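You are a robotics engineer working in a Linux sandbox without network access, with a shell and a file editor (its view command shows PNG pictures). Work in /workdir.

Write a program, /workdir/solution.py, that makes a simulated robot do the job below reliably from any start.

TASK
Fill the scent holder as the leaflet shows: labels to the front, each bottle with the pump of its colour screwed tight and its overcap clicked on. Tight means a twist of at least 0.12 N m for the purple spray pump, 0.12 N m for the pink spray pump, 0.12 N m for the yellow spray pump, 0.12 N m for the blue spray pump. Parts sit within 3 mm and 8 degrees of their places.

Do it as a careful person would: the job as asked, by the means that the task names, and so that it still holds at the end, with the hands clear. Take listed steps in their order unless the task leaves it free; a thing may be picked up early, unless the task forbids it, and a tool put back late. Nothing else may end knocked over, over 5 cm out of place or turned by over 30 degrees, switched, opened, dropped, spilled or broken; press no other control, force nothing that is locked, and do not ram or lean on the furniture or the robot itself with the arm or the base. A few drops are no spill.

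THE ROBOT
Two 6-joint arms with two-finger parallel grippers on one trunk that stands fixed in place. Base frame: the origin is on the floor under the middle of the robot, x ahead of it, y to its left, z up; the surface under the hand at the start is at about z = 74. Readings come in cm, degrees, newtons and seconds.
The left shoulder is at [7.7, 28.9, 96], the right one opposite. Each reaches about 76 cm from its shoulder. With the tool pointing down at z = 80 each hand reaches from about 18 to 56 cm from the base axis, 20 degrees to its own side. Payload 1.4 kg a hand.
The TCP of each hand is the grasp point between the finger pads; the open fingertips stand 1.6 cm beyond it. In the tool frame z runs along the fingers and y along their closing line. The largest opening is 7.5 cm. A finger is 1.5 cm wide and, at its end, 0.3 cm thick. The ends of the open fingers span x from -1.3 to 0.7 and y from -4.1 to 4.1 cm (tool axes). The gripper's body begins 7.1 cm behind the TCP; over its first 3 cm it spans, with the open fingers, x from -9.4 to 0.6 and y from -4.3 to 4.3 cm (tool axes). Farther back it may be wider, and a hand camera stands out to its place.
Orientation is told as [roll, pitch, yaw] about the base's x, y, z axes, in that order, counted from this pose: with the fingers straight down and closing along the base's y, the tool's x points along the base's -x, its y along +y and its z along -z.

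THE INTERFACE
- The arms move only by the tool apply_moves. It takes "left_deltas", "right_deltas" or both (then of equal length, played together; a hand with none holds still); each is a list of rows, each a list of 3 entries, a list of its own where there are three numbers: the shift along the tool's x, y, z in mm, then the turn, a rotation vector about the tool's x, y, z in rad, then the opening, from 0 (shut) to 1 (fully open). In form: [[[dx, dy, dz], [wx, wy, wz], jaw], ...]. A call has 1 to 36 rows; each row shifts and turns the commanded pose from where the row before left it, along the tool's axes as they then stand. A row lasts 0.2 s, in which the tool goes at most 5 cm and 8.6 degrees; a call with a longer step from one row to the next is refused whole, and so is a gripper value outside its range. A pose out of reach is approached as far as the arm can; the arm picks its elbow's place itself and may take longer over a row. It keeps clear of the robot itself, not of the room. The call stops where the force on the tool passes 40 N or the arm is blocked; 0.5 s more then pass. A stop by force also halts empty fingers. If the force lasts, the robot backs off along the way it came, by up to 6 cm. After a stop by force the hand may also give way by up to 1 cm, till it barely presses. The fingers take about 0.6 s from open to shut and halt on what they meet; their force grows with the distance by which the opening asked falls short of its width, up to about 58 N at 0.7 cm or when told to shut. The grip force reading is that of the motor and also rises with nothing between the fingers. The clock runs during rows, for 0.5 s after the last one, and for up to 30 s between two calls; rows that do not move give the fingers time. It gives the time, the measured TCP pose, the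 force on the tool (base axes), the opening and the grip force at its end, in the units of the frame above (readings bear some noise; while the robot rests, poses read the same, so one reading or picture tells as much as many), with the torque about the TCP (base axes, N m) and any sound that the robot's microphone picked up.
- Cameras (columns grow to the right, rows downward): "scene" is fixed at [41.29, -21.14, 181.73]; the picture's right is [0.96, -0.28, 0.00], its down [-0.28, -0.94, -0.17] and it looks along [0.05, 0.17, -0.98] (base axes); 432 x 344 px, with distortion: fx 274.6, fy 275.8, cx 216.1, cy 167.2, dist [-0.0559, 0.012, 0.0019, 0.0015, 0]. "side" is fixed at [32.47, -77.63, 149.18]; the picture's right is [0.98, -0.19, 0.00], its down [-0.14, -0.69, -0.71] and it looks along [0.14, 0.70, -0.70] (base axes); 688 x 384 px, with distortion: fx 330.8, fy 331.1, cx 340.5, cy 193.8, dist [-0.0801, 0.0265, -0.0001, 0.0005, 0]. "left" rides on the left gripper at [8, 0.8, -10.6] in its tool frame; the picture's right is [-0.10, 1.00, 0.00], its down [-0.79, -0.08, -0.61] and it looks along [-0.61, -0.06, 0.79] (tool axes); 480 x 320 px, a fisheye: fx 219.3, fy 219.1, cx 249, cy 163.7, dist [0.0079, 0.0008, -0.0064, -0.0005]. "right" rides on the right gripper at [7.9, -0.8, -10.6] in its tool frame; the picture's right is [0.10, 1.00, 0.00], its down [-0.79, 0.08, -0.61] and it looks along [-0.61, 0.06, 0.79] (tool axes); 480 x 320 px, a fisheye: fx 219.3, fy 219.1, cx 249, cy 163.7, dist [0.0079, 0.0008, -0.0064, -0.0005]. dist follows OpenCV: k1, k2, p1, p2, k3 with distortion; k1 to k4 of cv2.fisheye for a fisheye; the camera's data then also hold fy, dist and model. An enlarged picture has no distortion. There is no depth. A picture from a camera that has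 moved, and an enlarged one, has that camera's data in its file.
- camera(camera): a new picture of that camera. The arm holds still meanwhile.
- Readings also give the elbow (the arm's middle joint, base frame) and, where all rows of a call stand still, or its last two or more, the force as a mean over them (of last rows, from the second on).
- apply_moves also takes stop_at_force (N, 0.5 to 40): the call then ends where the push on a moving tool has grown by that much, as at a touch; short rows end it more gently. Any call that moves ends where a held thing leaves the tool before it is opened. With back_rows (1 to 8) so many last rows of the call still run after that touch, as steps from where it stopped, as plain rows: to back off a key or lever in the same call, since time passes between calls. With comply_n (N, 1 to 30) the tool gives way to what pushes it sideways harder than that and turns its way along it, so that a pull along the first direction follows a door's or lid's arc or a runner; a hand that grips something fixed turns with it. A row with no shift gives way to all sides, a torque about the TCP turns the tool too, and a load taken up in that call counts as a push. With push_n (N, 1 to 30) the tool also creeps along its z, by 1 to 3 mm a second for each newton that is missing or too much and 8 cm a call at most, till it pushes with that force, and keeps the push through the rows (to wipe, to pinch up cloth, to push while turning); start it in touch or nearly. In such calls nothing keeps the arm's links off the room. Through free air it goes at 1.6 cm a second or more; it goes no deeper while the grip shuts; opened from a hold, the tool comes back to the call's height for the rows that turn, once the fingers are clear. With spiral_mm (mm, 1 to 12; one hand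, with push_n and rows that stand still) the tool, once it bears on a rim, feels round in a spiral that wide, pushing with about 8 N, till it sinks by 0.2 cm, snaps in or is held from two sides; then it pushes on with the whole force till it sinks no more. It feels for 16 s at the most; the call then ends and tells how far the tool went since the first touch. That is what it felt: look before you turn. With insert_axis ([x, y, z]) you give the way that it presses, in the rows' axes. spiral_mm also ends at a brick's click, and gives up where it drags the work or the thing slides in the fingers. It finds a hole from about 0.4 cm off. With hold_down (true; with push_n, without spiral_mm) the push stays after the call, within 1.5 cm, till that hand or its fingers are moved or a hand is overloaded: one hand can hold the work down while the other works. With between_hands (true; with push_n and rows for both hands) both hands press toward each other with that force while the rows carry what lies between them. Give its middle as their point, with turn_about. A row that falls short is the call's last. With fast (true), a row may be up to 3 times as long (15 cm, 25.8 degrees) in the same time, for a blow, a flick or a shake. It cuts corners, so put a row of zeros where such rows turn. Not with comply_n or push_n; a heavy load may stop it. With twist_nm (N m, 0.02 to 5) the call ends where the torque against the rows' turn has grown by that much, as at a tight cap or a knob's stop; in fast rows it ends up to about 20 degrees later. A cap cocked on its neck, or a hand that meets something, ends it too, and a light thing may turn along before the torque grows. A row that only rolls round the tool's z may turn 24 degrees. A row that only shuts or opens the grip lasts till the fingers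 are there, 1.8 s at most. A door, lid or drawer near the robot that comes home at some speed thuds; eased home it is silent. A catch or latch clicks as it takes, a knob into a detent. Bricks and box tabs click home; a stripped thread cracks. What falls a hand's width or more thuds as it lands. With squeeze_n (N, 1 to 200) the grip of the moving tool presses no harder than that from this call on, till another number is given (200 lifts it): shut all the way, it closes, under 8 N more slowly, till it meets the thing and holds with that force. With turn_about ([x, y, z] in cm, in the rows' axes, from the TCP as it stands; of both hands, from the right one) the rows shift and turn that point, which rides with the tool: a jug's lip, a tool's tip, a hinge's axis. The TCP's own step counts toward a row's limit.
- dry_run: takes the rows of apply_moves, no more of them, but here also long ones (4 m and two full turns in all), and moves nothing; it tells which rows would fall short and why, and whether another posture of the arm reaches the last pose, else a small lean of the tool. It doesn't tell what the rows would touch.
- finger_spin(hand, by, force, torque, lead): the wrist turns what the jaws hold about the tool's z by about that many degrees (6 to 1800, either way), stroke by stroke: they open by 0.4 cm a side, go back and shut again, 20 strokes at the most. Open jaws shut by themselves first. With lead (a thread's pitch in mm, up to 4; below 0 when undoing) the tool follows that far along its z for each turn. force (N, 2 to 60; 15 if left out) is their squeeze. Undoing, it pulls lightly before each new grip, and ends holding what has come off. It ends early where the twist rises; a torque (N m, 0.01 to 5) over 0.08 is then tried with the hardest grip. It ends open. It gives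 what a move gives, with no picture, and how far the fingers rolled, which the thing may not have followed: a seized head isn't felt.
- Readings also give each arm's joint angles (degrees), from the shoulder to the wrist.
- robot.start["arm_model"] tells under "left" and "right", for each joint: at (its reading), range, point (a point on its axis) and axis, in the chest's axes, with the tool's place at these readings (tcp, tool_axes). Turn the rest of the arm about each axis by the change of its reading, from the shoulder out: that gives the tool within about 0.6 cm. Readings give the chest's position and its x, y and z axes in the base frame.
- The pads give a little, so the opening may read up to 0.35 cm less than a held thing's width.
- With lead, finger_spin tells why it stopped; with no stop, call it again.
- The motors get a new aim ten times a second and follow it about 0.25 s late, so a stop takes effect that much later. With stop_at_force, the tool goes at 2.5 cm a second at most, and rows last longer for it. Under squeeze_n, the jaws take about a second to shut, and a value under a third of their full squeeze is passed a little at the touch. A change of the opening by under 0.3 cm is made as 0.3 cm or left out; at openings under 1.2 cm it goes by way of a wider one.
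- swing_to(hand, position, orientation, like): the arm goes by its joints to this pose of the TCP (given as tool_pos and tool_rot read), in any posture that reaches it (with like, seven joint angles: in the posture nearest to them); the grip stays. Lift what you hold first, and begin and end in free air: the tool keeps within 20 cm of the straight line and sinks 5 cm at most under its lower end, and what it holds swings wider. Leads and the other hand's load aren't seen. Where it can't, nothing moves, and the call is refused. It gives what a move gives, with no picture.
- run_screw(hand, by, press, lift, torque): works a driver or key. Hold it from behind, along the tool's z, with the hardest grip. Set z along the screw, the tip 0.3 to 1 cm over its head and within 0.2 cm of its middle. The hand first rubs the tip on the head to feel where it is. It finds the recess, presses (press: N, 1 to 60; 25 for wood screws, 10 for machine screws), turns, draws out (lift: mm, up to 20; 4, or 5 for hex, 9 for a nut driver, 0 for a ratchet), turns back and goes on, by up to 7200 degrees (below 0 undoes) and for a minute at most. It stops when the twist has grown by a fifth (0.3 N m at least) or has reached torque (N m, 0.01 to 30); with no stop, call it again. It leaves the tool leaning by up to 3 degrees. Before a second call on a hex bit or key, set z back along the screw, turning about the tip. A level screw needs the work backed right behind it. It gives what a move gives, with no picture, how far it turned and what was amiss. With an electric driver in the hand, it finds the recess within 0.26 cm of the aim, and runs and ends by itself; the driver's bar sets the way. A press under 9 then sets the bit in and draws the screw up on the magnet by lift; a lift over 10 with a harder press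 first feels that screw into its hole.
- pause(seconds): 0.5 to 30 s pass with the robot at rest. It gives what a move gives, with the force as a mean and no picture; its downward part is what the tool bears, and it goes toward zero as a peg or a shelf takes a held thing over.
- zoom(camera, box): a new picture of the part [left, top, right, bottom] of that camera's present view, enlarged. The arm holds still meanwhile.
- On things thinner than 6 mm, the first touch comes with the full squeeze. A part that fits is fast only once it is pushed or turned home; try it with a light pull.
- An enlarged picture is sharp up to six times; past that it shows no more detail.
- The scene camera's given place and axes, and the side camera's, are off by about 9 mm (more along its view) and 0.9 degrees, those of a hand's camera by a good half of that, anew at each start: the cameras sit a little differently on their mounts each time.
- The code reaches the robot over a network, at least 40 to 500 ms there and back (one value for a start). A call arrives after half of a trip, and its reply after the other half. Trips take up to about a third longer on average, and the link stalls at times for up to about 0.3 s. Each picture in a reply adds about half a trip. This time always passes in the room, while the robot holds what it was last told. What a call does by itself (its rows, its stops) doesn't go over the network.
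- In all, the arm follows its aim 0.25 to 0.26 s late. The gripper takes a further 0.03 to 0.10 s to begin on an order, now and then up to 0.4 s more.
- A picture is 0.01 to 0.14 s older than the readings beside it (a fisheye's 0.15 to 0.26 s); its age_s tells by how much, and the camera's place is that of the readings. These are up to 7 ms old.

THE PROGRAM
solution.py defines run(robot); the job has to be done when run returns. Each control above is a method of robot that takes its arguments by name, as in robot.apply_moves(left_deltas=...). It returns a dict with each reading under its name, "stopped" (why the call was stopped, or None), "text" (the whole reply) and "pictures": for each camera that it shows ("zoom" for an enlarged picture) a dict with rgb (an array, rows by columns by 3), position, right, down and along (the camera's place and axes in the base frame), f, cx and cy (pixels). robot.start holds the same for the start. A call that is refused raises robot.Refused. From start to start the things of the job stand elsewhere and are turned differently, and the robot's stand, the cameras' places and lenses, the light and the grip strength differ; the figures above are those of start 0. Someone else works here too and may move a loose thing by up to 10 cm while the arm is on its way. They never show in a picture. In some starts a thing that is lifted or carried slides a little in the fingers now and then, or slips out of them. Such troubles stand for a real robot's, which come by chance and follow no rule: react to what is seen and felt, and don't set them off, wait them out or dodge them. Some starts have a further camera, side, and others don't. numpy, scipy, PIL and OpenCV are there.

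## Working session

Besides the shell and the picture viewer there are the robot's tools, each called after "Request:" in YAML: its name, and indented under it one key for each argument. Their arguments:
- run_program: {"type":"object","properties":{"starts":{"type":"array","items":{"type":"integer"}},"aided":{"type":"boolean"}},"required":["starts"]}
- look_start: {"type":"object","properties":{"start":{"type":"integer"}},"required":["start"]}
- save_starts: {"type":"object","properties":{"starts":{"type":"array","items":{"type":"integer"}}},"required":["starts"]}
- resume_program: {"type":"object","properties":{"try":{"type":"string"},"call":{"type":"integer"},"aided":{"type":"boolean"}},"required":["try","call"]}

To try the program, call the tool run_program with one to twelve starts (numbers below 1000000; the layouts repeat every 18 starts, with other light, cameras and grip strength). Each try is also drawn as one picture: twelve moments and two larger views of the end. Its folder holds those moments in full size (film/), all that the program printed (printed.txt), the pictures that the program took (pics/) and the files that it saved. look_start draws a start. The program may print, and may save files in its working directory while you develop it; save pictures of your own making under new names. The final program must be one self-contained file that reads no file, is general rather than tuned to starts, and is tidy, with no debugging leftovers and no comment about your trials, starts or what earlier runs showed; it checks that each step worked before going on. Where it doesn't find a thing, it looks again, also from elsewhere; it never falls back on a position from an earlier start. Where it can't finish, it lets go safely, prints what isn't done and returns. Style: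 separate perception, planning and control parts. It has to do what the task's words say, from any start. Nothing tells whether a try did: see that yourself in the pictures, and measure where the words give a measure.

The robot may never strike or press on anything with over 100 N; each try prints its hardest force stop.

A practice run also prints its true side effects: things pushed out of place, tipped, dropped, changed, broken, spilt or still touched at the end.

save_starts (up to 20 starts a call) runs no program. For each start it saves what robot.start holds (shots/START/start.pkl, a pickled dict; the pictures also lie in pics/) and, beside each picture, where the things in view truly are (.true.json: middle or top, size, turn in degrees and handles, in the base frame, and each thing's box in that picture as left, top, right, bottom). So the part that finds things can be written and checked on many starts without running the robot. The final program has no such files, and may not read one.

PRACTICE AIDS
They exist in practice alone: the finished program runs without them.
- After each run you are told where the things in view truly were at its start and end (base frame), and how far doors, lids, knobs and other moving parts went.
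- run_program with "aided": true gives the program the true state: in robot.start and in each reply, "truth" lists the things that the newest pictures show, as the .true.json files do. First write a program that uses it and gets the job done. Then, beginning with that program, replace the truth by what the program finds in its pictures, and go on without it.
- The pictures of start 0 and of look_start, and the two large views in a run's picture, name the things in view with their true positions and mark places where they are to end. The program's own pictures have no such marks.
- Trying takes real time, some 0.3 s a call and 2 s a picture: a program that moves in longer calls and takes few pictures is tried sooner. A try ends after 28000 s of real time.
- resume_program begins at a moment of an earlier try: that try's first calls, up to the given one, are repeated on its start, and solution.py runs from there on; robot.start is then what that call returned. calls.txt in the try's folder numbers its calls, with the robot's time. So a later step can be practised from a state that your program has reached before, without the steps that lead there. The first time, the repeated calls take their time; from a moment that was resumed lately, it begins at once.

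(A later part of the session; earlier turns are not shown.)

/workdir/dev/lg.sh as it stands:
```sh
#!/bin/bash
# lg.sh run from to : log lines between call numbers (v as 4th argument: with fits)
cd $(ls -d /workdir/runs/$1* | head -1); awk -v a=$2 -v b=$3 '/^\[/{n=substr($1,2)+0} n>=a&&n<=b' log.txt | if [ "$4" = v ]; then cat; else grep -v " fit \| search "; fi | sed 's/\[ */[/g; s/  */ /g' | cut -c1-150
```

Request:
run_program:
  starts: [1,2,5,6,7,9,10,12,13,14,15,16]

```text
start 1: the program ran to its end; ended at 4676 s after 2558 calls; force stops 0; side effects: none; picture: runs/040_start1/film.png
truly, at the start (base frame, cm): purple scent bottle middle [66.8, 29.3, 78.9], turned -93.0 degrees; pink scent bottle middle [40.2, 13.3, 78.9], turned -84.0 degrees; yellow scent bottle middle [40.2, 26.4, 78.9], turned -107.0 degrees; blue scent bottle middle [47.2, 16.7, 78.9], turned -72.0 degrees; purple spray pump middle [57.4, -42.5, 80.0], turned -71.0 degrees; purple overcap middle [39.3, -38.2, 75.5], turned -68.0 degrees; pink spray pump middle [53.8, -31.9, 80.0], turned -71.0 degrees; pink overcap middle [34.2, -41.7, 75.5], turned -66.0 degrees; yellow spray pump middle [59.2, -47.8, 80.0], turned -71.0 degrees; yellow overcap middle [43.5, -31.0, 75.5], turned 150.0 degrees; blue spray pump middle [55.6, -37.2, 80.0], turned -71.0 degrees; blue overcap middle [41.7, -44.2, 75.5], turned -90.0 degrees; pump stand middle [56.5, -39.8, 77.7], turned -71.0 degrees
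truly, at the end (base frame, cm): 
Not done: the pink cap (no hand can bring the pink cap to its place).
Not done: the blue cap (no hand can bring the blue cap to its place).

start 2: the program ran to its end; ended at 2524 s after 1191 calls; force stops 0; side effects: scent blue pump is still touched; picture: runs/040_start2/film.png
truly, at the start (base frame, cm): purple scent bottle middle [60.9, 31.0, 78.9], turned -6.0 degrees; pink scent bottle middle [35.0, 25.5, 78.9], turned 174.0 degrees; yellow scent bottle middle [52.6, 33.4, 78.9], turned -40.0 degrees; blue scent bottle middle [45.7, 22.7, 78.9], turned -97.0 degrees; purple spray pump middle [58.2, -31.1, 80.0], turned -88.0 degrees; purple overcap middle [40.6, -26.6, 75.5], turned -113.0 degrees; pink spray pump middle [57.7, -19.9, 80.0], turned -88.0 degrees; pink overcap middle [34.6, -35.1, 75.5], turned -59.0 degrees; yellow spray pump middle [58.4, -36.7, 80.0], turned -88.0 degrees; yellow overcap middle [37.5, -15.2, 75.5], turned -104.0 degrees; blue spray pump middle [58.0, -25.5, 80.0], turned -88.0 degrees; blue overcap middle [36.1, -26.7, 75.5], turned -83.0 degrees; pump stand middle [58.1, -28.3, 77.7], turned -88.0 degrees
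truly, at the end (base frame, cm): purple scent bottle middle [48.0, 9.8, 79.7], turned -93.0 degrees; pink scent bottle middle [48.0, 2.6, 79.7], turned -93.0 degrees; yellow scent bottle middle [48.0, -4.6, 79.7], turned -93.0 degrees; blue scent bottle middle [47.9, -11.9, 79.7], turned -90.0 degrees; purple spray pump middle [48.0, 9.8, 81.9], turned -45.0 degrees; purple overcap middle [40.6, -26.6, 75.5], turned -113.0 degrees; pink spray pump middle [48.0, 2.6, 81.9], turned -40.0 degrees; pink overcap middle [34.6, -35.1, 75.5], turned -59.0 degrees; yellow spray pump middle [48.0, -4.6, 81.9], turned -99.0 degrees; yellow overcap middle [37.5, -15.2, 75.5], turned -104.0 degrees; blue spray pump middle [10.0, 2.8, 75.6], turned -31.0 degrees; blue overcap middle [36.1, -26.7, 75.5], turned -83.0 degrees; pump stand middle [58.1, -28.3, 77.7], turned -88.0 degrees; leaflet middle [80.1, 2.6, 87.3], turned -78.0 degrees
Not done: the purple cap (the right hand finds no free way).
Not done: the pink cap (the right hand finds no free way).
Not done: the yellow cap (the right hand finds no free way).
Not done: the blue pump (the right hand finds no free way).
Not done: the blue cap.

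start 5: the program ran to its end; ended at 3620 s after 2094 calls; force stops 0; side effects: none; picture: runs/040_start5/film.png
truly, at the start (base frame, cm): purple scent bottle middle [58.0, 30.3, 78.9], turned -61.0 degrees; pink scent bottle middle [39.7, 20.8, 78.9], turned -90.0 degrees; yellow scent bottle middle [37.3, 36.1, 78.9], turned -55.0 degrees; blue scent bottle middle [48.0, 25.0, 78.9], turned -151.0 degrees; purple spray pump middle [58.5, -39.2, 80.0], turned -63.0 degrees; purple overcap middle [37.8, -20.1, 75.5], turned -83.0 degrees; pink spray pump middle [53.5, -29.2, 80.0], turned -63.0 degrees; pink overcap middle [34.7, -38.2, 75.5], turned -119.0 degrees; yellow spray pump middle [61.0, -44.2, 80.0], turned -63.0 degrees; yellow overcap middle [51.5, -19.6, 75.5], turned -51.0 degrees; blue spray pump middle [56.0, -34.2, 80.0], turned -63.0 degrees; blue overcap middle [35.7, -29.0, 75.5], turned -109.0 degrees; pump stand middle [57.3, -36.7, 77.7], turned -63.0 degrees
truly, at the end (base frame, cm): 
Not done: the purple cap (no hand can bring the purple cap to its place).
Not done: the pink cap (no hand can bring the pink cap to its place).

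start 6: the program ran to its end; ended at 2420 s after 1205 calls; force stops 0; side effects: none; picture: runs/040_start6/film.png
truly, at the start (base frame, cm): purple scent bottle middle [53.6, 33.5, 78.9], turned -49.0 degrees; pink scent bottle middle [57.8, 7.2, 78.9], turned -90.0 degrees; yellow scent bottle middle [45.7, 17.9, 78.9], turned -179.0 degrees; blue scent bottle middle [57.1, 17.4, 78.9], turned -87.0 degrees; purple spray pump middle [53.9, -41.7, 80.0], turned -90.0 degrees; purple overcap middle [41.2, -24.7, 75.5], turned -74.0 degrees; pink spray pump middle [53.8, -30.5, 80.0], turned -90.0 degrees; pink overcap middle [35.0, -39.9, 75.5], turned -116.0 degrees; yellow spray pump middle [53.9, -47.3, 80.0], turned -90.0 degrees; yellow overcap middle [43.1, -29.6, 75.5], turned -119.0 degrees; blue spray pump middle [53.9, -36.1, 80.0], turned -90.0 degrees; blue overcap middle [36.4, -31.8, 75.5], turned -82.0 degrees; pump stand middle [53.9, -38.9, 77.7], turned -90.0 degrees
truly, at the end (base frame, cm): purple scent bottle middle [48.0, 4.8, 79.7], turned -93.0 degrees; pink scent bottle middle [48.0, -2.4, 79.7], turned -90.0 degrees; yellow scent bottle middle [48.0, -9.6, 79.7], turned -93.0 degrees; blue scent bottle middle [48.0, -16.8, 79.7], turned -90.0 degrees; purple spray pump middle [48.0, 4.8, 81.9], turned 11.0 degrees; purple overcap middle [48.0, 4.8, 86.4], turned -155.0 degrees; pink spray pump middle [48.0, -2.4, 81.9], turned -59.0 degrees; pink overcap middle [48.0, -2.4, 86.4], turned -149.0 degrees; yellow spray pump middle [48.0, -9.6, 81.9], turned -78.0 degrees; yellow overcap middle [48.0, -9.6, 86.4], turned -169.0 degrees; blue spray pump middle [47.2, -26.7, 75.3], turned 99.0 degrees; blue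 overcap middle [36.4, -31.8, 75.5], turned -82.0 degrees; pump stand middle [53.8, -38.9, 77.7], turned -90.0 degrees
Not done: the blue pump (no hand can bring the blue pump to its place).
Not done: the blue cap.

start 7: the program ran to its end; ended at 2323 s after 1257 calls; force stops 0; side effects: none; picture: runs/040_start7/film.png
truly, at the start (base frame, cm): purple scent bottle middle [62.0, 29.2, 78.9], turned -67.0 degrees; pink scent bottle middle [33.8, 14.1, 78.9], turned 148.0 degrees; yellow scent bottle middle [51.4, 29.1, 78.9], turned -20.0 degrees; blue scent bottle middle [51.7, 21.2, 78.9], turned 110.0 degrees; purple spray pump middle [52.8, -36.0, 80.0], turned -97.0 degrees; purple overcap middle [33.9, -17.8, 75.5], turned -65.0 degrees; pink spray pump middle [54.1, -24.9, 80.0], turned -97.0 degrees; pink overcap middle [38.9, -35.9, 75.5], turned -63.0 degrees; yellow spray pump middle [52.1, -41.6, 80.0], turned -97.0 degrees; yellow overcap middle [38.3, -23.9, 75.5], turned -83.0 degrees; blue spray pump middle [53.4, -30.5, 80.0], turned -97.0 degrees; blue overcap middle [43.4, -41.7, 75.5], turned -103.0 degrees; pump stand middle [53.1, -33.3, 77.7], turned -97.0 degrees
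truly, at the end (base frame, cm): purple scent bottle middle [48.0, 9.8, 79.7], turned -93.0 degrees; pink scent bottle middle [47.9, 2.5, 79.7], turned -90.0 degrees; yellow scent bottle middle [47.9, -4.7, 79.7], turned -90.0 degrees; blue scent bottle middle [48.0, -11.8, 79.7], turned -92.0 degrees; purple spray pump middle [48.0, 9.8, 81.9], turned 12.0 degrees; purple overcap middle [48.0, 9.8, 86.4], turned 25.0 degrees; pink spray pump middle [47.9, 2.5, 81.9], turned -61.0 degrees; pink overcap middle [47.9, 2.5, 86.4], turned 66.0 degrees; yellow spray pump middle [63.6, -8.3, 75.3], turned 86.0 degrees; yellow overcap middle [38.3, -23.9, 75.5], turned -83.0 degrees; blue spray pump middle [48.0, -11.8, 81.9], turned -72.0 degrees; blue overcap middle [48.0, -11.8, 86.4], turned -83.0 degrees; pump stand middle [53.1, -33.3, 77.7], turned -97.0 degrees
Not done: the yellow pump (no hand can bring the yellow pump to its place).
Not done: the yellow cap.

start 9: the program ran to its end; ended at 3018 s after 1551 calls; force stops 0; side effects: none; picture: runs/040_start9/film.png
truly, at the start (base frame, cm): purple scent bottle middle [65.6, 39.1, 78.9], turned -52.0 degrees; pink scent bottle middle [57.4, 17.8, 78.9], turned -133.0 degrees; yellow scent bottle middle [45.2, 37.0, 78.9], turned 56.0 degrees; blue scent bottle middle [48.8, 29.7, 78.9], turned 17.0 degrees; purple spray pump middle [63.7, -31.5, 80.0], turned -53.0 degrees; purple overcap middle [38.8, -13.5, 75.5], turned -74.0 degrees; pink spray pump middle [56.9, -22.6, 80.0], turned -53.0 degrees; pink overcap middle [47.4, -37.9, 75.5], turned 115.0 degrees; yellow spray pump middle [67.2, -36.0, 80.0], turned -53.0 degrees; yellow overcap middle [41.1, -21.1, 75.5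], turned 146.0 degrees; blue spray pump middle [60.3, -27.1, 80.0], turned -53.0 degrees; blue overcap middle [47.7, -22.8, 75.5], turned -85.0 degrees; pump stand middle [62.0, -29.3, 77.7], turned -53.0 degrees
truly, at the end (base frame, cm): purple scent bottle middle [48.0, 14.8, 79.7], turned -93.0 degrees; pink scent bottle middle [48.0, 7.6, 79.7], turned -93.0 degrees; yellow scent bottle middle [48.0, 0.4, 79.7], turned -93.0 degrees; blue scent bottle middle [48.0, -6.8, 79.7], turned -93.0 degrees; purple spray pump middle [48.0, 14.8, 81.9], turned -142.0 degrees; purple overcap middle [42.8, -8.1, 75.2], turned -166.0 degrees; pink spray pump middle [48.0, 7.6, 81.9], turned -55.0 degrees; pink overcap middle [48.0, 7.6, 86.4], turned -107.0 degrees; yellow spray pump middle [48.0, 0.4, 81.9], turned -68.0 degrees; yellow overcap middle [48.0, 0.4, 86.4], turned 58.0 degrees; blue spray pump middle [48.0, -6.8, 81.9], turned -68.0 degrees; blue overcap middle [48.0, -6.8, 86.4], turned -76.0 degrees
Not done: the purple cap (no hand can bring the purple cap to its place).

start 10: the program ran to its end; ended at 3980 s after 1948 calls; force stops 0; side effects: scent yellow lid on the floor; picture: runs/040_start10/film.png
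truly, at the start (base frame, cm): purple scent bottle middle [55.6, 43.1, 78.9], turned -80.0 degrees; pink scent bottle middle [42.2, 26.6, 78.9], turned -133.0 degrees; yellow scent bottle middle [45.4, 33.7, 78.9], turned -91.0 degrees; blue scent bottle middle [66.5, 29.1, 78.9], turned 95.0 degrees; purple spray pump middle [57.9, -28.3, 80.0], turned -82.0 degrees; purple overcap middle [35.3, -26.2, 75.5], turned -72.0 degrees; pink spray pump middle [56.2, -17.2, 80.0], turned -82.0 degrees; pink overcap middle [32.8, -34.2, 75.5], turned -78.0 degrees; yellow spray pump middle [58.7, -33.8, 80.0], turned -82.0 degrees; yellow overcap middle [41.2, -9.4, 75.5], turned -72.0 degrees; blue spray pump middle [57.0, -22.7, 80.0], turned -82.0 degrees; blue overcap middle [48.8, -25.9, 75.5], turned -55.0 degrees; pump stand middle [57.5, -25.5, 77.7], turned -82.0 degrees
truly, at the end (base frame, cm): purple scent bottle middle [48.0, 14.8, 79.7], turned -93.0 degrees; pink scent bottle middle [48.1, 7.6, 79.7], turned -90.0 degrees; yellow scent bottle middle [48.0, 0.4, 79.7], turned -93.0 degrees; blue scent bottle middle [48.0, -6.8, 79.7], turned -92.0 degrees; purple spray pump middle [48.0, 14.8, 81.9], turned -19.0 degrees; purple overcap middle [48.0, 14.8, 86.4], turned 5.0 degrees; pink spray pump middle [43.9, -26.7, 75.3], turned 159.0 degrees; pink overcap middle [32.8, -34.2, 75.5], turned -78.0 degrees; yellow spray pump middle [48.0, 0.4, 81.9], turned -45.0 degrees; yellow overcap middle [46.6, 31.7, 1.3], turned -118.0 degrees; blue spray pump middle [48.0, -6.8, 81.9], turned -83.0 degrees; blue overcap middle [48.0, -6.8, 86.4], turned -22.0 degrees
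Not done: the pink pump (no hand can bring the pink pump to its place).
Not done: the pink cap.
Not done: the yellow cap (no hand can bring the yellow cap to its place).

start 12: the program ran to its end; ended at 7518 s after 4840 calls; force stops 0; side effects: none; picture: runs/040_start12/film.png
truly, at the start (base frame, cm): purple scent bottle middle [58.4, 41.5, 78.9], turned -31.0 degrees; pink scent bottle middle [38.0, 24.7, 78.9], turned -50.0 degrees; yellow scent bottle middle [47.1, 32.6, 78.9], turned -93.0 degrees; blue scent bottle middle [55.1, 21.0, 78.9], turned -77.0 degrees; purple spray pump middle [60.5, -34.5, 80.0], turned -81.0 degrees; purple overcap middle [40.5, -20.5, 75.5], turned 22.0 degrees; pink spray pump middle [58.7, -23.5, 80.0], turned -81.0 degrees; pink overcap middle [46.3, -27.5, 75.5], turned -105.0 degrees; yellow spray pump middle [61.4, -40.0, 80.0], turned -81.0 degrees; yellow overcap middle [52.5, -14.9, 75.5], turned -100.0 degrees; blue spray pump middle [59.6, -29.0, 80.0], turned -81.0 degrees; blue overcap middle [40.4, -35.8, 75.5], turned -78.0 degrees; pump stand middle [60.1, -31.8, 77.7], turned -81.0 degrees
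truly, at the end (base frame, cm): 
Not done: the purple cap (no hand can bring the purple cap to its place).
Not done: the blue cap (no hand can bring the blue cap to its place).

start 13: the program ran to its end; ended at 9190 s after 5136 calls; force stops 0; side effects: none; picture: runs/040_start13/film.png
truly, at the start (base frame, cm): purple scent bottle middle [58.0, 30.5, 78.9], turned 61.0 degrees; pink scent bottle middle [37.4, 11.0, 78.9], turned -71.0 degrees; yellow scent bottle middle [35.6, 26.2, 78.9], turned 161.0 degrees; blue scent bottle middle [45.9, 16.0, 78.9], turned -73.0 degrees; purple spray pump middle [54.2, -46.8, 80.0], turned -99.0 degrees; purple overcap middle [32.8, -34.4, 75.5], turned -94.0 degrees; pink spray pump middle [56.0, -35.7, 80.0], turned -99.0 degrees; pink overcap middle [39.8, -48.3, 75.5], turned 84.0 degrees; yellow spray pump middle [53.4, -52.3, 80.0], turned -99.0 degrees; yellow overcap middle [50.9, -25.9, 75.5], turned -111.0 degrees; blue spray pump middle [55.1, -41.3, 80.0], turned -99.0 degrees; blue overcap middle [34.9, -43.8, 75.5], turned -92.0 degrees; pump stand middle [54.7, -44.0, 77.7], turned -99.0 degrees
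truly, at the end (base frame, cm): purple scent bottle middle [48.0, 4.8, 79.7], turned -93.0 degrees; pink scent bottle middle [48.0, -2.5, 79.7], turned -90.0 degrees; yellow scent bottle middle [48.0, -9.6, 79.7], turned -92.0 degrees; blue scent bottle middle [48.0, -16.8, 79.7], turned -92.0 degrees; purple spray pump middle [48.0, 4.8, 81.9], turned 113.0 degrees; purple overcap middle [48.0, -2.5, 86.4], turned -77.0 degrees; pink spray pump middle [48.0, -2.5, 81.9], turned -43.0 degrees; pink overcap middle [30.2, -2.0, 75.3], turned -43.0 degrees; yellow spray pump middle [48.0, -9.6, 81.9], turned -55.0 degrees; yellow overcap middle [48.0, -9.6, 86.4], turned -49.0 degrees; blue spray pump middle [48.0, -16.8, 81.9], turned -56.0 degrees; blue overcap middle [48.0, -16.8, 86.4], turned -153.0 degrees; pump stand middle [54.7, -44.0, 77.7], turned -99.0 degrees
Not done: the purple cap (no hand can bring the purple cap to its place).
Not done: the pink cap (the right hand does not get to its pose).

start 14: the program ran to its end; ended at 2300 s after 1215 calls; force stops 0; side effects: none; picture: runs/040_start14/film.png
truly, at the start (base frame, cm): purple scent bottle middle [70.0, 31.2, 78.9], turned -53.0 degrees; pink scent bottle middle [37.7, 24.5, 78.9], turned -4.0 degrees; yellow scent bottle middle [57.6, 44.3, 78.9], turned -101.0 degrees; blue scent bottle middle [48.3, 39.3, 78.9], turned -127.0 degrees; purple spray pump middle [54.9, -24.5, 80.0], turned -123.0 degrees; purple overcap middle [44.6, -18.4, 75.5], turned -70.0 degrees; pink spray pump middle [61.0, -15.0, 80.0], turned -123.0 degrees; pink overcap middle [32.2, -30.5, 75.5], turned -77.0 degrees; yellow spray pump middle [51.9, -29.2, 80.0], turned -123.0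 degrees; yellow overcap middle [40.0, -8.3, 75.5], turned 116.0 degrees; blue spray pump middle [58.0, -19.8, 80.0], turned -123.0 degrees; blue overcap middle [31.8, -17.7, 75.5], turned -54.0 degrees; pump stand middle [56.4, -22.1, 77.7], turned -123.0 degrees
truly, at the end (base frame, cm): purple scent bottle middle [48.0, 19.8, 79.7], turned -93.0 degrees; pink scent bottle middle [48.1, 12.5, 79.7], turned -90.0 degrees; yellow scent bottle middle [48.0, 5.4, 79.7], turned -93.0 degrees; blue scent bottle middle [48.0, -1.8, 79.7], turned -93.0 degrees; purple spray pump middle [48.0, 19.8, 81.9], turned -47.0 degrees; purple overcap middle [41.1, -11.6, 75.5], turned 174.0 degrees; pink spray pump middle [57.5, 11.9, 75.3], turned -14.0 degrees; pink overcap middle [32.2, -30.5, 75.5], turned -77.0 degrees; yellow spray pump middle [48.0, 5.4, 81.9], turned -158.0 degrees; yellow overcap middle [48.0, 5.4, 86.4], turned 145.0 degrees; blue spray pump middle [48.0, -1.8, 81.9], turned -100.0 degrees; blue overcap middle [48.0, -1.8, 86.4], turned -13.0 degrees
Not done: the purple cap (no hand can bring the purple cap to its place).
Not done: the pink pump (no hand can bring the pink pump to its place).
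Not done: the pink cap.

start 15: the program ran to its end; ended at 2933 s after 1495 calls; force stops 0; side effects: none; picture: runs/040_start15/film.png
truly, at the start (base frame, cm): purple scent bottle middle [55.1, 22.8, 78.9], turned -52.0 degrees; pink scent bottle middle [35.5, 1.5, 78.9], turned 80.0 degrees; yellow scent bottle middle [42.5, 20.7, 78.9], turned -93.0 degrees; blue scent bottle middle [56.7, 0.9, 78.9], turned -112.0 degrees; purple spray pump middle [55.5, -41.4, 80.0], turned -114.0 degrees; purple overcap middle [34.6, -41.1, 75.5], turned -66.0 degrees; pink spray pump middle [60.0, -31.2, 80.0], turned -114.0 degrees; pink overcap middle [53.8, -53.5, 75.5], turned -63.0 degrees; yellow spray pump middle [53.2, -46.5, 80.0], turned -114.0 degrees; yellow overcap middle [38.9, -29.5, 75.5], turned -87.0 degrees; blue spray pump middle [57.7, -36.3, 80.0], turned -114.0 degrees; blue overcap middle [39.9, -44.0, 75.5], turned 146.0 degrees; pump stand middle [56.6, -38.8, 77.7], turned -114.0 degrees
truly, at the end (base frame, cm): purple scent bottle middle [48.0, -0.2, 79.7], turned -93.0 degrees; pink scent bottle middle [48.0, -7.4, 79.7], turned -93.0 degrees; yellow scent bottle middle [58.6, -16.5, 76.1], turned -75.0 degrees; blue scent bottle middle [48.1, -21.7, 79.7], turned -90.0 degrees; purple spray pump middle [48.0, -0.2, 81.9], turned -107.0 degrees; purple overcap middle [48.0, -0.2, 86.4], turned -117.0 degrees; pink spray pump middle [48.0, -7.4, 81.9], turned -101.0 degrees; pink overcap middle [48.0, -7.4, 86.4], turned -94.0 degrees; yellow spray pump middle [61.3, -15.7, 76.1], turned -75.0 degrees; yellow overcap middle [38.9, -29.5, 75.5], turned -87.0 degrees; blue spray pump middle [60.5, -45.2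, 75.3], turned 140.0 degrees; blue overcap middle [39.9, -44.0, 75.5], turned 146.0 degrees; pump stand middle [56.6, -38.8, 77.7], turned -114.0 degrees
Not done: the yellow pump (no hand can bring the yellow pump to its place).
Not done: the yellow cap.
Not done: the blue pump (no hand can bring the blue pump to its place).
Not done: the blue cap.

start 16: the program ran to its end; ended at 3150 s after 1874 calls; force stops 0; side effects: none; picture: runs/040_start16/film.png
truly, at the start (base frame, cm): purple scent bottle middle [65.2, 30.7, 78.9], turned -62.0 degrees; pink scent bottle middle [33.4, 29.9, 78.9], turned -123.0 degrees; yellow scent bottle middle [50.9, 41.1, 78.9], turned -71.0 degrees; blue scent bottle middle [51.6, 32.3, 78.9], turned -169.0 degrees; purple spray pump middle [55.5, -35.1, 80.0], turned -115.0 degrees; purple overcap middle [40.7, -14.9, 75.5], turned -99.0 degrees; pink spray pump middle [60.3, -25.0, 80.0], turned -115.0 degrees; pink overcap middle [35.0, -33.1, 75.5], turned -96.0 degrees; yellow spray pump middle [53.2, -40.2, 80.0], turned -115.0 degrees; yellow overcap middle [55.9, -8.6, 75.5], turned -65.0 degrees; blue spray pump middle [57.9, -30.1, 80.0], turned -115.0 degrees; blue overcap middle [41.1, -24.3, 75.5], turned -85.0 degrees; pump stand middle [56.7, -32.6, 77.7], turned -115.0 degrees
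truly, at the end (base frame, cm): purple scent bottle middle [48.0, 14.8, 79.7], turned -92.0 degrees; pink scent bottle middle [48.0, 7.6, 79.7], turned -90.0 degrees; yellow scent bottle middle [48.0, 0.4, 79.7], turned -92.0 degrees; blue scent bottle middle [48.0, -6.7, 79.7], turned -90.0 degrees; purple spray pump middle [48.0, 14.8, 81.9], turned -54.0 degrees; purple overcap middle [48.0, 14.8, 86.4], turned -13.0 degrees; pink spray pump middle [61.5, -20.6, 75.3], turned -109.0 degrees; pink overcap middle [35.0, -33.1, 75.5], turned -96.0 degrees; yellow spray pump middle [48.0, 0.4, 81.9], turned -48.0 degrees; yellow overcap middle [48.0, 0.4, 86.4], turned -157.0 degrees; blue spray pump middle [48.0, -6.7, 81.9], turned -85.0 degrees; blue overcap middle [48.0, -6.7, 86.4], turned 133.0 degrees
Not done: the pink pump (no hand can bring the pink pump to its place).
Not done: the pink cap.
```

```bash
cd /workdir/runs; for s in 1 2 5 6 7 9; do echo "== $s"; grep "DROP\|SETBACK\|PLAN\|DONE\|FAILED\|EXC" 040_start$s/log.txt | awk '/DROP/{p=1} p' | sed 's/\[ */[/g; s/  */ /g; s/no hand can bring/NOPLAN/; s/ to its place//' | grep -v "FAILED\|test drop" | awk '!s[substr($0,index($0,"] "))]++' | cut -c1-170 | head -32; done
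```

```text
== 1
[670 1394s] DROP yellow pump xyz [58.3 -27.52 98.61] yaw 93.3 lean 0.4
[687 1423s] SETBACK NOPLAN the yellow pump ['work', 'install', 'carry', 'transfer']
[691 1442s] PLAN blue pump xyz [56.29 -36.86 81.37] yaw 110.3 lean 0.0 right xyz [56. -36.8 83.4] head -10 lean 20 final
[823 1720s] DONE blue pump []
[855 1779s] PLAN yellow pump xyz [55.89 -20.2 74.91] yaw -142.6 lean 71.4 right xyz [54.9 -21. 76.2] head 37 lean 6 xyz [37.56 -18.56 75.65] yaw 135.0 lean 90.0
[893 1865s] PLAN yellow pump xyz [37.84 -18.32 75.27] yaw 135.6 lean 89.7 right xyz [36.7 -17.2 76.1] head 136 lean 25 final
[1043 2185s] DONE yellow pump ['NOPLAN the yellow pump']
[1045 2190s] PLAN purple cap xyz [40.05 -38.02 74. ] yaw 2.4 lean 0.0 right xyz [40.1 -37.6 76.7] head -98 lean 30 final
[1130 2350s] DONE purple cap []
[1134 2364s] PLAN pink cap xyz [34.79 -41.35 74. ] yaw 1.1 lean 0.0 right xyz [34.6 -41.6 76.7] head 61 lean 20 final
[1154 2408s] DROP pink cap xyz [49.73 -5.81 92.66] yaw -27.6 lean 0.3
[1173 2441s] SETBACK NOPLAN the pink cap ['work', 'install', 'carry', 'transfer']
[1177 2460s] PLAN yellow cap xyz [44.11 -30.63 74. ] yaw 5.0 lean 0.0 right xyz [44.1 -30.4 76.8] head -75 lean 15 final
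[1248 2580s] DONE yellow cap []
[1250 2587s] PLAN blue cap xyz [42.44 -44.14 74. ] yaw 0.3 lean 0.0 right xyz [42.3 -44.3 76.8] head 40 lean 15 final
[1252 2592s] SETBACK the blue cap is not where it was ['install', 'carry', 'pick', 'locate']
[1267 2613s] PLAN blue cap xyz [36.99 -49.33 74. ] yaw 0.5 lean 0.0 right xyz [36.8 -49.5 76.8] head 41 lean 15 final
[1282 2643s] DROP blue cap xyz [44.27 -39.98 86.29] yaw -14.3 lean 0.1
[1299 2668s] PLAN blue cap xyz [53.21 -46.48 75.07] yaw -36.6 lean 91.0 right xyz [51.2 -45. 75.7] head -37 lean 46 xyz [37. 12. 74.] yaw 0.0 lean 0.0
[1331 2758s] PLAN blue cap xyz [35.94 11.73 74. ] yaw -28.3 lean 0.0 right xyz [36. 11.4 76.7] head 92 lean 20 final
[1506 3029s] SETBACK the blue cap does not go in ['install', 'carry', 'cover', 'feed']
[1510 3034s] PLAN blue cap xyz [48.3 -16.62 91.1 ] yaw -110.1 lean 0.7 right xyz [48.4 -16.3 93.8] head -110 lean 20 final
[1682 3288s] PLAN blue cap xyz [48.54 -16.13 91.13] yaw -165.2 lean 1.1 right xyz [48.9 -16. 93.9] head -165 lean 21 xyz [32. -12. 74.] yaw 0.0 lean 0.0
[1714 3354s] SETBACK the pink cap is not in its place ['spot', 'spot_mounted', '<lambda>', 'sight_stack']
[1717 3366s] SETBACK the pink cap is not where it was ['install', 'carry', 'inspect', 'locate']
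[1750 3425s] SETBACK NOPLAN the blue cap ['work', 'install', 'carry', 'transfer']
[1780 3483s] PLAN blue cap xyz [32.04 -12.21 73.63] yaw -0.7 lean 0.0 right xyz [31.8 -12.2 76.4] head 9 lean 15 final
[1968 3756s] PLAN blue cap xyz [48.12 -17.14 91.09] yaw 25.0 lean 1.7 right xyz [48. -17.2 93.9] head 25 lean 13 final
[2130 3983s] PLAN blue cap xyz [48.51 -16.5 91.62] yaw 0.4 lean 0.7 right xyz [48.3 -16.5 94.4] head 0 lean 14 xyz [37. 12. 74.] yaw 0.0 lean 0.0
[2146 4030s] PLAN blue cap xyz [36.72 11.46 74. ] yaw 1.5 lean 0.0 right xyz [36.8 11.2 76.8] head 102 lean 15 final
[2342 4340s] PLAN blue cap xyz [48.24 -16.69 90.97] yaw -84.9 lean 0.2 right xyz [48.2 -16.4 93.7] head -85 lean 15 final
[2513 4580s] PLAN blue cap xyz [48.5 -16.42 91.2 ] yaw -94.5 lean 0.2 right xyz [48.5 -16.2 94. ] head -95 lean 15 xyz [32. -6. 74.] yaw 0.0 lean 0.0
== 2
[946 2064s] DROP blue pump xyz [51.49 -15.63 94.15] yaw 86.9 lean 0.1
[964 2096s] PLAN blue pump xyz [48.84 -21.04 75.15] yaw -163.5 lean 89.2 right xyz [47.5 -21.4 76. ] head 16 lean 14 xyz [32.68 -6.39 75.65] yaw 150.0 lean 90.0
[993 2158s] PLAN blue pump xyz [32.85 -6.41 75.55] yaw 149.9 lean 89.6 right xyz [31.4 -5.6 76.3] head 150 lean 30 final
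[1097 2354s] SETBACK the right hand does not get to its pose ['carry', 'insert', 'feed', 'settle']
[1102 2363s] SETBACK the right hand finds no free way ['find', 'sweep', 'park', 'route']
[1104 2367s] SETBACK the right hand finds no free way ['install', 'let_go', 'park', 'route']
[1122 2399s] SETBACK the right hand finds no free way ['inspect', 'view', 'travel', 'route']
[1191 2524s] SETBACK the right hand finds no free way ['_run_code', 'let_go', 'park', 'route']
== 5
[784 1520s] DROP blue pump xyz [53.12 -21.91 94.01] yaw 96.9 lean 0.7
[801 1547s] PLAN blue pump xyz [46.78 -22.88 75.16] yaw -170.5 lean 89.0 right xyz [45.4 -23.1 76.1] head 10 lean 14 xyz [32.56 -6.56 75.65] yaw 135.0 lean 90.0
[840 1622s] PLAN blue pump xyz [32.19 -6.82 75.56] yaw 135.1 lean 89.5 right xyz [31. -5.7 76.4] head 135 lean 30 final
[992 1920s] PLAN purple cap xyz [37.68 -19.87 74. ] yaw 3.1 lean 0.0 left xyz [37.4 -19.5 76.7] head -57 lean 30 final
[1017 1982s] DROP purple cap xyz [41.77 -4.63 90.56] yaw 35.8 lean 0.3
[1035 2011s] SETBACK NOPLAN the purple cap ['work', 'install', 'carry', 'transfer']
[1038 2027s] PLAN pink cap xyz [34.37 -37.9 74. ] yaw 2.5 lean 0.0 right xyz [34.4 -37.5 76.7] head -98 lean 25 final
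[1058 2070s] DROP pink cap xyz [48.43 -0.87 92.6 ] yaw 131.0 lean 0.3
[1077 2101s] SETBACK NOPLAN the pink cap ['work', 'install', 'carry', 'transfer']
[1081 2121s] PLAN yellow cap xyz [51.03 -19.3 74. ] yaw -3.2 lean 0.0 right xyz [50.8 -19.1 76.7] head -43 lean 20 final
[1152 2238s] DONE yellow cap []
[1154 2244s] PLAN blue cap xyz [35.5 -28.77 74. ] yaw -1.1 lean 0.0 right xyz [35.5 -28.5 76.8] head -91 lean 15 final
[1232 2369s] DONE blue cap []
[1247 2391s] PLAN purple cap xyz [40.27 -14.06 74.08] yaw 5.0 lean 0.0 left xyz [39.8 -14. 76.8] head -5 lean 30 final
[1439 2683s] SETBACK the purple cap does not go in ['install', 'carry', 'cover', 'feed']
[1443 2688s] PLAN purple cap xyz [47.54 10.35 91.05] yaw -20.1 lean 0.6 left xyz [47.1 10.5 93.7] head -20 lean 30 final
[1616 2919s] PLAN purple cap xyz [47.26 10.26 91.08] yaw -0.2 lean 1.9 left xyz [46.8 10.2 93.7] head -0 lean 33 xyz [32. 12. 74.] yaw 0.0 lean 0.0
[1632 2952s] PLAN purple cap xyz [32.08 12.1 74. ] yaw 51.9 lean 0.0 left xyz [32. 12.2 76.8] head -48 lean 10 final
[1835 3233s] PLAN purple cap xyz [47.22 11.07 90.12] yaw 50.3 lean 3.0 left xyz [47.2 10.9 92.9] head 50 lean 10 final
[1996 3440s] PLAN purple cap xyz [47.14 10.48 91.25] yaw 80.2 lean 0.2 left xyz [47.1 10.3 94. ] head 80 lean 10 xyz [37. 6. 74.] yaw 0.0 lean 0.0
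== 6
[754 1560s] DROP blue pump xyz [50.29 -20.91 94.24] yaw 112.5 lean 0.7
[771 1588s] SETBACK NOPLAN the blue pump ['work', 'install', 'carry', 'transfer']
[819 1685s] PLAN purple cap xyz [37.52 -24.36 74. ] yaw -3.2 lean 0.0 right xyz [37.5 -24.8 76.7] head 87 lean 30 final
[903 1842s] DONE purple cap []
[907 1856s] PLAN pink cap xyz [34.61 -39.71 74. ] yaw -1.8 lean 0.0 right xyz [34.5 -40. 76.7] head 68 lean 20 final
[926 1899s] DROP pink cap xyz [48.04 -4.66 91.44] yaw -56.7 lean 0.7
[944 1930s] PLAN pink cap xyz [51.15 15.27 75. ] yaw 30.9 lean 89.5 left xyz [52.7 16.2 75.9] head 31 lean 6 xyz [33.3 -5.25 75.54] yaw -150.0 lean 90.0
[976 2013s] PLAN pink cap xyz [33.73 -5.25 75.34] yaw -149.3 lean 89.8 left xyz [31.8 -6.4 76.2] head -149 lean 25 final
[1122 2273s] PLAN yellow cap xyz [42.73 -29.75 74. ] yaw 0.8 lean 0.0 right xyz [42.7 -30. 76.8] head 71 lean 15 final
[1203 2410s] DONE yellow cap []
== 7
[729 1367s] DROP yellow pump xyz [52.29 -11.88 99.23] yaw 127.5 lean 1.7
[749 1400s] SETBACK NOPLAN the yellow pump ['work', 'install', 'carry', 'transfer']
[753 1420s] PLAN blue pump xyz [53.97 -30.71 81.4 ] yaw 82.5 lean 0.0 right xyz [53.7 -30.7 83.5] head 3 lean 15 final
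[893 1694s] DONE blue pump []
[948 1804s] PLAN purple cap xyz [34.61 -17.74 74. ] yaw -0.1 lean 0.0 left xyz [34.6 -17.4 76.7] head -90 lean 25 final
[1023 1940s] DONE purple cap []
[1027 1954s] PLAN pink cap xyz [39.21 -36.04 74. ] yaw -4.7 lean 0.0 right xyz [39.2 -35.7 76.7] head -95 lean 25 final
[1158 2160s] DONE pink cap []
[1160 2168s] PLAN blue cap xyz [43.8 -42.16 74. ] yaw 1.3 lean 0.0 right xyz [43.6 -42.2 76.8] head 1 lean 15 final
[1176 2195s] DROP blue cap xyz [44.96 -29.2 87.45] yaw 9.1 lean 0.2
[1193 2219s] PLAN blue cap xyz [45.45 -32.32 74.01] yaw 3.1 lean 0.0 right xyz [45.2 -32.3 76.8] head -7 lean 15 final
== 9
[456 871s] DROP purple pump xyz [49.91 9.45 100.28] yaw 137.3 lean 1.0
[475 903s] PLAN purple pump xyz [36.85 -4.49 75.08] yaw 59.9 lean 89.2 left xyz [37.5 -3.4 76. ] head -120 lean 4 xyz [31.61 11.32 75.65] yaw 60.0 lean 90.0
[518 996s] PLAN purple pump xyz [31.2 11.46 75.73] yaw 54.5 lean 89.4 left xyz [32.2 12.9 76.5] head 54 lean 34 final
[685 1338s] PLAN pink pump xyz [56.41 -22.7 81.4 ] yaw 127.0 lean 0.0 right xyz [55.9 -22.9 83.3] head 27 lean 35 final
[849 1678s] DONE pink pump []
[853 1694s] PLAN yellow pump xyz [66.51 -36.14 81.4 ] yaw 130.5 lean 0.0 right xyz [65.9 -36. 83.3] head -9 lean 40 final
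[1015 2013s] DONE yellow pump []
[1019 2031s] PLAN blue pump xyz [59.77 -27.13 81.4 ] yaw 125.7 lean 0.0 right xyz [59.4 -27.2 83.4] head 6 lean 25 final
[1189 2372s] DONE blue pump []
[1191 2377s] PLAN purple cap xyz [38.68 -13.34 74. ] yaw 2.5 lean 0.0 left xyz [38.5 -13.1 76.7] head -58 lean 20 final
[1217 2442s] DROP purple cap xyz [42.66 3.05 91.15] yaw 44.7 lean 0.3
[1235 2470s] SETBACK NOPLAN the purple cap ['work', 'install', 'carry', 'transfer']
[1238 2486s] PLAN pink cap xyz [46.53 -37.7 74. ] yaw 6.2 lean 0.0 right xyz [46.6 -37.3 76.7] head -94 lean 30 final
[1320 2635s] DONE pink cap []
[1324 2651s] PLAN yellow cap xyz [40.54 -20.78 74. ] yaw -3.0 lean 0.0 right xyz [40.5 -21.2 76.7] head 87 lean 25 final
[1391 2759s] DONE yellow cap []
[1393 2766s] PLAN blue cap xyz [47.23 -22.94 74. ] yaw 3.6 lean 0.0 right xyz [47. -23. 76.8] head 4 lean 15 final
[1413 2802s] DROP blue cap xyz [44.4 -16.35 88.19] yaw 15.1 lean 0.0
[1430 2827s] PLAN blue cap xyz [44.41 -16.57 74.02] yaw -0.2 lean 0.0 right xyz [44.2 -16.7 76.8] head 40 lean 15 final
```

```bash
cd /workdir/runs; for s in 10 12 13 14 15 16; do echo "== $s"; grep "DROP\|SETBACK\|PLAN\|DONE\|FAILED\|EXC" 040_start$s/log.txt | awk '/DROP/{p=1} p' | sed 's/\[ */[/g; s/  */ /g; s/no hand can bring/NOPLAN/; s/ to its place//' | grep -v "FAILED\|test drop\|DONE.*\[\]\|yaw -\?[0-9]\.[0-9] lean 0.0 .*final\|81.[34].*final" | awk '!s[substr($0,index($0,"] "))]++' | cut -c1-150 | head -16; done; cd ../dev; python3 - <<'E'
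import cv2,glob,numpy as np
print(sorted(glob.glob('/workdir/runs/040_start1/film/*')))
E
```

```text
== 10
[444 945s] DROP pink pump xyz [54.61 -15.47 92.53] yaw 92.5 lean 0.3
[464 982s] SETBACK NOPLAN the pink pump ['work', 'install', 'carry', 'transfer']
[835 1827s] SETBACK the purple cap is not where it was ['install', 'carry', 'pick', 'locate']
[931 2024s] DONE purple cap ['the purple cap is not where it was']
[957 2088s] DROP yellow cap xyz [38.86 -9. 85.61] yaw -8.2 lean 0.3
[972 2115s] SETBACK the yellow cap is not in its place ['spot', 'spot_mounted', '<lambda>', 'sight_stack']
[977 2136s] SETBACK the yellow cap is not where it was ['install', 'carry', 'inspect', 'locate']
[1019 2235s] SETBACK NOPLAN the yellow cap ['work', 'install', 'carry', 'transfer']
[1041 2291s] DROP blue cap xyz [47.67 -24.11 82.95] yaw 13.0 lean 0.7
[1058 2319s] PLAN blue cap xyz [53.57 -35.51 75.43] yaw 37.5 lean 90.1 right xyz [51.6 -37.1 76.1] head 37 lean 45 xyz [32. -12. 74.] yaw 0.0 lean 0.0
[1092 2399s] PLAN blue cap xyz [31.88 -11.37 74. ] yaw 111.2 lean 0.0 right xyz [32. -11.6 76.8] head 111 lean 15 final
[1286 2717s] SETBACK the blue cap does not go in ['install', 'carry', 'cover', 'feed']
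[1289 2721s] PLAN blue cap xyz [46.13 -7.22 89.89] yaw 14.9 lean 1.1 right xyz [46. -7.3 92.7] head 15 lean 14 final
[1473 3004s] PLAN blue cap xyz [45.6 -7.55 91.24] yaw 19.8 lean 1.5 right xyz [45.4 -7.6 94. ] head 20 lean 13 xyz [37. 6. 74.] yaw 0.0 lean 0.0
[1490 3058s] PLAN blue cap xyz [37.61 5.68 74. ] yaw 115.6 lean 0.0 right xyz [37.3 5.7 76.7] head 6 lean 20 final
[1740 3511s] PLAN blue cap xyz [41.51 -45.12 77.44] yaw 179.8 lean 178.2 right xyz [40.9 -45.5 76.1] head 30 lean 49 xyz [32.75 -13.3 75.54] yaw 120.0
== 12
[770 1403s] DROP yellow pump xyz [53.68 -8.07 98.05] yaw 116.2 lean 1.0
[788 1434s] PLAN yellow pump xyz [55.64 -9.53 75.7 ] yaw -7.4 lean 104.3 right xyz [54.2 -9.3 76.2] head -7 lean 19 xyz [32.56 -6.56 75.65] yaw 135.0 
[799 1461s] SETBACK the yellow pump is not where it was ['install', 'carry', 'pick', 'locate']
[819 1497s] SETBACK NOPLAN the yellow pump ['work', 'install', 'carry', 'transfer']
[997 1858s] PLAN yellow pump xyz [55.44 -9.57 76.03] yaw -2.3 lean 103.1 right xyz [54. -9.5 76.6] head -2 lean 18 xyz [31.8 -17.24 75.65] yaw -75.0 l
[1051 1975s] PLAN yellow pump xyz [31.55 -17.29 75.6 ] yaw -75.2 lean 89.8 right xyz [32. -18.9 76.4] head -75 lean 30 final
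[1227 2328s] DONE yellow pump ['NOPLAN the yellow pump']
[1249 2394s] DROP purple cap xyz [41.7 9.74 90.85] yaw 59.3 lean 0.6
[1270 2438s] SETBACK NOPLAN the purple cap ['work', 'install', 'carry', 'transfer']
[1488 2821s] DROP blue cap xyz [47.63 -7.37 91.03] yaw -9.4 lean 0.6
[1697 3108s] SETBACK the blue cap does not go in ['install', 'carry', 'cover', 'feed']
[1701 3113s] PLAN blue cap xyz [47.05 -7.26 90.41] yaw 30.2 lean 2.9 right xyz [47. -7.3 93.2] head 30 lean 12 final
[1871 3333s] PLAN blue cap xyz [47.31 -7.24 90.1 ] yaw 65.3 lean 1.9 right xyz [47.3 -7.4 92.9] head 65 lean 13 xyz [32. 12. 74.] yaw 0.0 lean 0.0
[1887 3377s] PLAN blue cap xyz [32.13 11.81 74. ] yaw -13.3 lean 0.0 right xyz [31.9 11.7 76.7] head 27 lean 20 final
[2093 3670s] PLAN blue cap xyz [47.14 -7.44 91.01] yaw 15.3 lean 1.1 right xyz [46.9 -7.5 93.8] head 15 lean 19 final
[2500 4230s] PLAN blue cap xyz [46.75 -7.12 90.07] yaw 65.5 lean 3.2 right xyz [46.8 -7.3 92.8] head 65 lean 13 final
== 13
[446 905s] DROP purple pump xyz [47.06 -0.9 95.85] yaw 145.5 lean 0.9
[468 955s] SETBACK NOPLAN the purple pump ['work', 'install', 'carry', 'transfer']
[791 1650s] SETBACK the right arm fell short of a pose ['install', 'screw', 'set_jaw', 'send']
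[832 1735s] DONE yellow pump ['the right arm fell short of a pose']
[993 2079s] PLAN purple pump xyz [42.59 -0.59 75.17] yaw -109.1 lean 88.6 right xyz [42. -2.3 75.8] head 71 lean 44 xyz [37.2 18.76 75.65] yaw -105.0 
[1031 2178s] PLAN purple pump xyz [37.06 18.95 75.34] yaw 74.6 lean 90.0 left xyz [36.6 17.4 76.1] head -105 lean 30 final
[1192 2517s] DONE purple pump ['NOPLAN the purple pump']
[1216 2577s] DROP purple cap xyz [49.08 -2.92 93.32] yaw 102.0 lean 0.4
[1233 2605s] SETBACK the purple cap is not in its place ['spot', 'spot_mounted', '<lambda>', 'sight_stack']
[1236 2613s] SETBACK the purple cap is not where it was ['install', 'carry', 'inspect', 'locate']
[1328 2797s] DROP pink cap xyz [47.16 -37.9 88.38] yaw -17.2 lean 0.2
[1607 3257s] SETBACK the pink cap does not go in ['install', 'carry', 'cover', 'feed']
[1611 3262s] PLAN pink cap xyz [48.66 -2.56 90.74] yaw 13.9 lean 7.7 right xyz [48.5 -2.6 93.4] head 14 lean 27 final
[1745 3490s] SETBACK the right hand does not get to its pose ['carry', 'cover', 'feed', 'settle']
[1751 3499s] PLAN pink cap xyz [48.34 -2.17 92.14] yaw 93.8 lean 0.9 right xyz [48.4 -2.7 94.7] head 94 lean 39 xyz [37. -6. 74.] yaw 0.0 lean 0.0
[1751 3499s] SETBACK the right hand cannot place the pink cap as it holds it ['install', 'carry', 'set_down', 'best_yaw']
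== 14
[477 878s] DROP pink pump xyz [51.01 10.07 94.27] yaw 114.3 lean 0.3
[496 913s] SETBACK NOPLAN the pink pump ['work', 'install', 'carry', 'transfer']
[882 1677s] SETBACK the pink pump is not where it was ['install', 'carry', 'inspect', 'locate']
[932 1796s] DROP purple cap xyz [46.66 -14.17 84.51] yaw 14.5 lean 2.4
[950 1826s] SETBACK NOPLAN the purple cap ['work', 'install', 'carry', 'transfer']
== 15
[796 1547s] DROP blue pump xyz [56.2 -36.76 89.96] yaw 54.0 lean 1.2
[817 1581s] SETBACK the blue pump is not in its place ['spot', 'spot_mounted', '<lambda>', 'sight_stack']
[854 1690s] SETBACK the blue pump cannot be found ['work', 'install', 'recover', 'find']
[869 1714s] SETBACK the blue pump is not where it was ['install', 'carry', 'inspect', 'locate']
[899 1764s] SETBACK NOPLAN the blue pump ['work', 'install', 'carry', 'transfer']
[914 1793s] SETBACK NOPLAN the yellow pump ['work', 'install', 'carry', 'transfer']
[1407 2785s] SETBACK the pink cap is not where it was ['install', 'carry', 'pick', 'locate']
[1493 2923s] DONE pink cap ['the pink cap is not where it was']
== 16
[432 808s] DROP pink pump xyz [61.07 -22.09 90.88] yaw 63.7 lean 0.4
[451 838s] SETBACK NOPLAN the pink pump ['work', 'install', 'carry', 'transfer']
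[1051 1992s] DROP blue cap xyz [44.47 -20.08 84.61] yaw -9.2 lean 0.7
[1068 2017s] PLAN blue cap xyz [45.56 -17.34 75.13] yaw 70.7 lean 90.6 right xyz [44.8 -19.5 75.9] head -109 lean 26 final
[1249 2265s] SETBACK the blue cap does not go in ['install', 'carry', 'cover', 'feed']
[1253 2270s] PLAN blue cap xyz [48.45 -6.29 91.53] yaw -15.1 lean 1.0 right xyz [47.7 -6.1 93.8] head -15 lean 65 final
[1395 2447s] PLAN blue cap xyz [48.97 -6.92 91.42] yaw 55.1 lean 0.5 right xyz [48.5 -7.6 93.7] head 55 lean 65 xyz [38.06 -13.06 75.54] yaw 135.0 lea
[1411 2484s] PLAN blue cap xyz [37.94 -13.39 75.53] yaw -46.6 lean 92.0 right xyz [36.4 -11.7 76.3] head 133 lean 27 final
[1579 2712s] PLAN blue cap xyz [48.48 -6.63 91.24] yaw 20.0 lean 0.5 right xyz [47.7 -6.9 93.5] head 20 lean 65 final
[1797 3008s] PLAN blue cap xyz [35.03 4.83 75.55] yaw 48.1 lean 90.6 left xyz [33.5 3.1 76.3] head -132 lean 31 final
[1872 3140s] DONE blue cap ['the blue cap does not go in']
['/workdir/runs/040_start1/film/00_0s.png', '/workdir/runs/040_start1/film/01_96s.png', '/workdir/runs/040_start1/film/02_214s.png', '/workdir/runs/040_start1/film/03_434s.png', '/workdir/runs/040_start1/film/04_831s.png', '/workdir/runs/040_start1/film/05_1144s.png', '/workdir/runs/040_start1/film/06_1730s.png', '/workdir/runs/040_start1/film/07_2370s.png', '/workdir/runs/040_start1/film/08_3075s.png', '/workdir/runs/040_start1/film/09_3587s.png', '/workdir/runs/040_start1/film/10_4185s.png', '/workdir/runs/040_start1/film/11_4676s.png']
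```

```bash
cd /workdir/dev; ./lg.sh 040_start2 1020 1106 | grep -v "^.*hoist" | tail -62
```

```text
[1038 2250s] stack 0.00 xyz [48.67 -13. 74.79] yaw -91.8 lean 0.6
[1042 2258s] sink -0.23 [0.21 -0.05 0.23] [-0.7 0.7 1.3] in 4
[1043 2258s] held 1 0.75 [-0.02 -0.01 -0.02] [0.02 -0.31 -0.01] xyz [48.47 -12.89 85.69] yaw -40.8 lean 0.9
[1044 2258s] stack 0.00 xyz [48.81 -13.14 74.93] yaw -91.1 lean 4.4
[1052 2275s] settle [1.06 0.05 -0.45] -> [0.62 0.36 0.02] 0.72 in 8
[1053 2275s] held 1 0.81 [-0.86 -0.07 0.03] [-1.32 19.39 -0.18] xyz [48.23 -12.72 85.27] yaw -41.7 lean 20.5
[1054 2275s] stack 0.00 xyz [48.99 -13.4 74.9 ] yaw -91.5 lean 4.0
[1061 2290s] line_up [1.39 -0.38 -0.57] -> [-0.22 -0.12 -1.1 ] in 7
[1067 2300s] plunge 1.19 [-0.31 -0.1 -1.19] [-7. -3.4 6. ] in 6
[1072 2310s] settle [-0.08 -0.28 0.21] -> [-0.16 -0.15 0.04] 0.22 in 5
[1073 2310s] held 1 0.55 [-0.19 0.07 0.34] [-0.42 17.04 0.13] xyz [49.76 -12.81 85.54] yaw -40.8 lean 16.7
[1074 2310s] held 4 0.95 [-0.68 -0.01 0.19] [1.05 33.03 -0.2 ] xyz [49.34 -12.54 85.39] yaw -40.5 lean 32.8
[1075 2310s] stack 0.00 xyz [48.75 -13.31 74.87] yaw -91.9 lean 1.1
[1083 2328s] line_up [-0.49 -1.1 -0.66] -> [-0.4 -0.7 -0.83] in 8
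[1088 2336s] plunge 1.46 [-0.83 -0.48 -1.46] [-3.7 -2.5 5.3] in 5
[1097 2354s] SETBACK the right hand does not get to its pose ['carry', 'insert', 'feed', 'settle']
[1097 2354s] TROUBLE blue pump ['the right hand does not get to its pose']
[1097 2354s] CHECKPOINT rec
[1097 2354s] recover blue pump
[1098 2356s] release right
[1101 2362s] withdraw right
[1101 2362s] find blue pump
[1101 2362s] go right xyz [19. -50. 97.] head -58 lean 0
[1102 2363s] SETBACK the right hand finds no free way ['find', 'sweep', 'park', 'route']
[1102 2363s] TROUBLE blue pump ['the right hand finds no free way']
[1102 2363s] CHECKPOINT rec
[1102 2363s] recover blue pump
[1103 2365s] withdraw right
[1103 2365s] find blue pump
[1103 2365s] go right xyz [19. -50. 97.] head -58 lean 0
[1103 2365s] SETBACK the right hand finds no free way ['find', 'sweep', 'park', 'route']
[1103 2365s] TROUBLE blue pump ['the right hand finds no free way']
[1103 2365s] CHECKPOINT rec
[1103 2365s] recover blue pump
[1104 2367s] withdraw right
[1104 2367s] find blue pump
[1104 2367s] go right xyz [19. -50. 97.] head -58 lean 0
[1104 2367s] SETBACK the right hand finds no free way ['find', 'sweep', 'park', 'route']
[1104 2367s] let_go
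[1104 2367s] withdraw right
[1104 2367s] go right xyz [19. -50. 97.] head -58 lean 0
[1104 2367s] SETBACK the right hand finds no free way ['install', 'let_go', 'park', 'route']
[1104 2367s] FAILED blue pump ['the right hand finds no free way']
[1104 2367s] CHECKPOINT bluepump
[1104 2367s] INSTALL blue pump
[1104 2367s] TROUBLE blue pump ['the right hand finds no free way']
[1104 2367s] CHECKPOINT rec
[1104 2367s] recover blue pump
[1105 2369s] withdraw right
[1105 2369s] find blue pump
[1105 2369s] go right xyz [19. -50. 97.] head -58 lean 0
[1105 2369s] SETBACK the right hand finds no free way ['find', 'sweep', 'park', 'route']
[1105 2369s] TROUBLE blue pump ['the right hand finds no free way']
[1105 2369s] CHECKPOINT rec
[1105 2369s] recover blue pump
[1106 2371s] withdraw right
[1106 2371s] find blue pump
[1106 2371s] go right xyz [19. -50. 97.] head -58 lean 0
[1106 2371s] SETBACK the right hand finds no free way ['find', 'sweep', 'park', 'route']
[1106 2371s] TROUBLE blue pump ['the right hand finds no free way']
[1106 2371s] CHECKPOINT rec
[1106 2371s] recover blue pump
```

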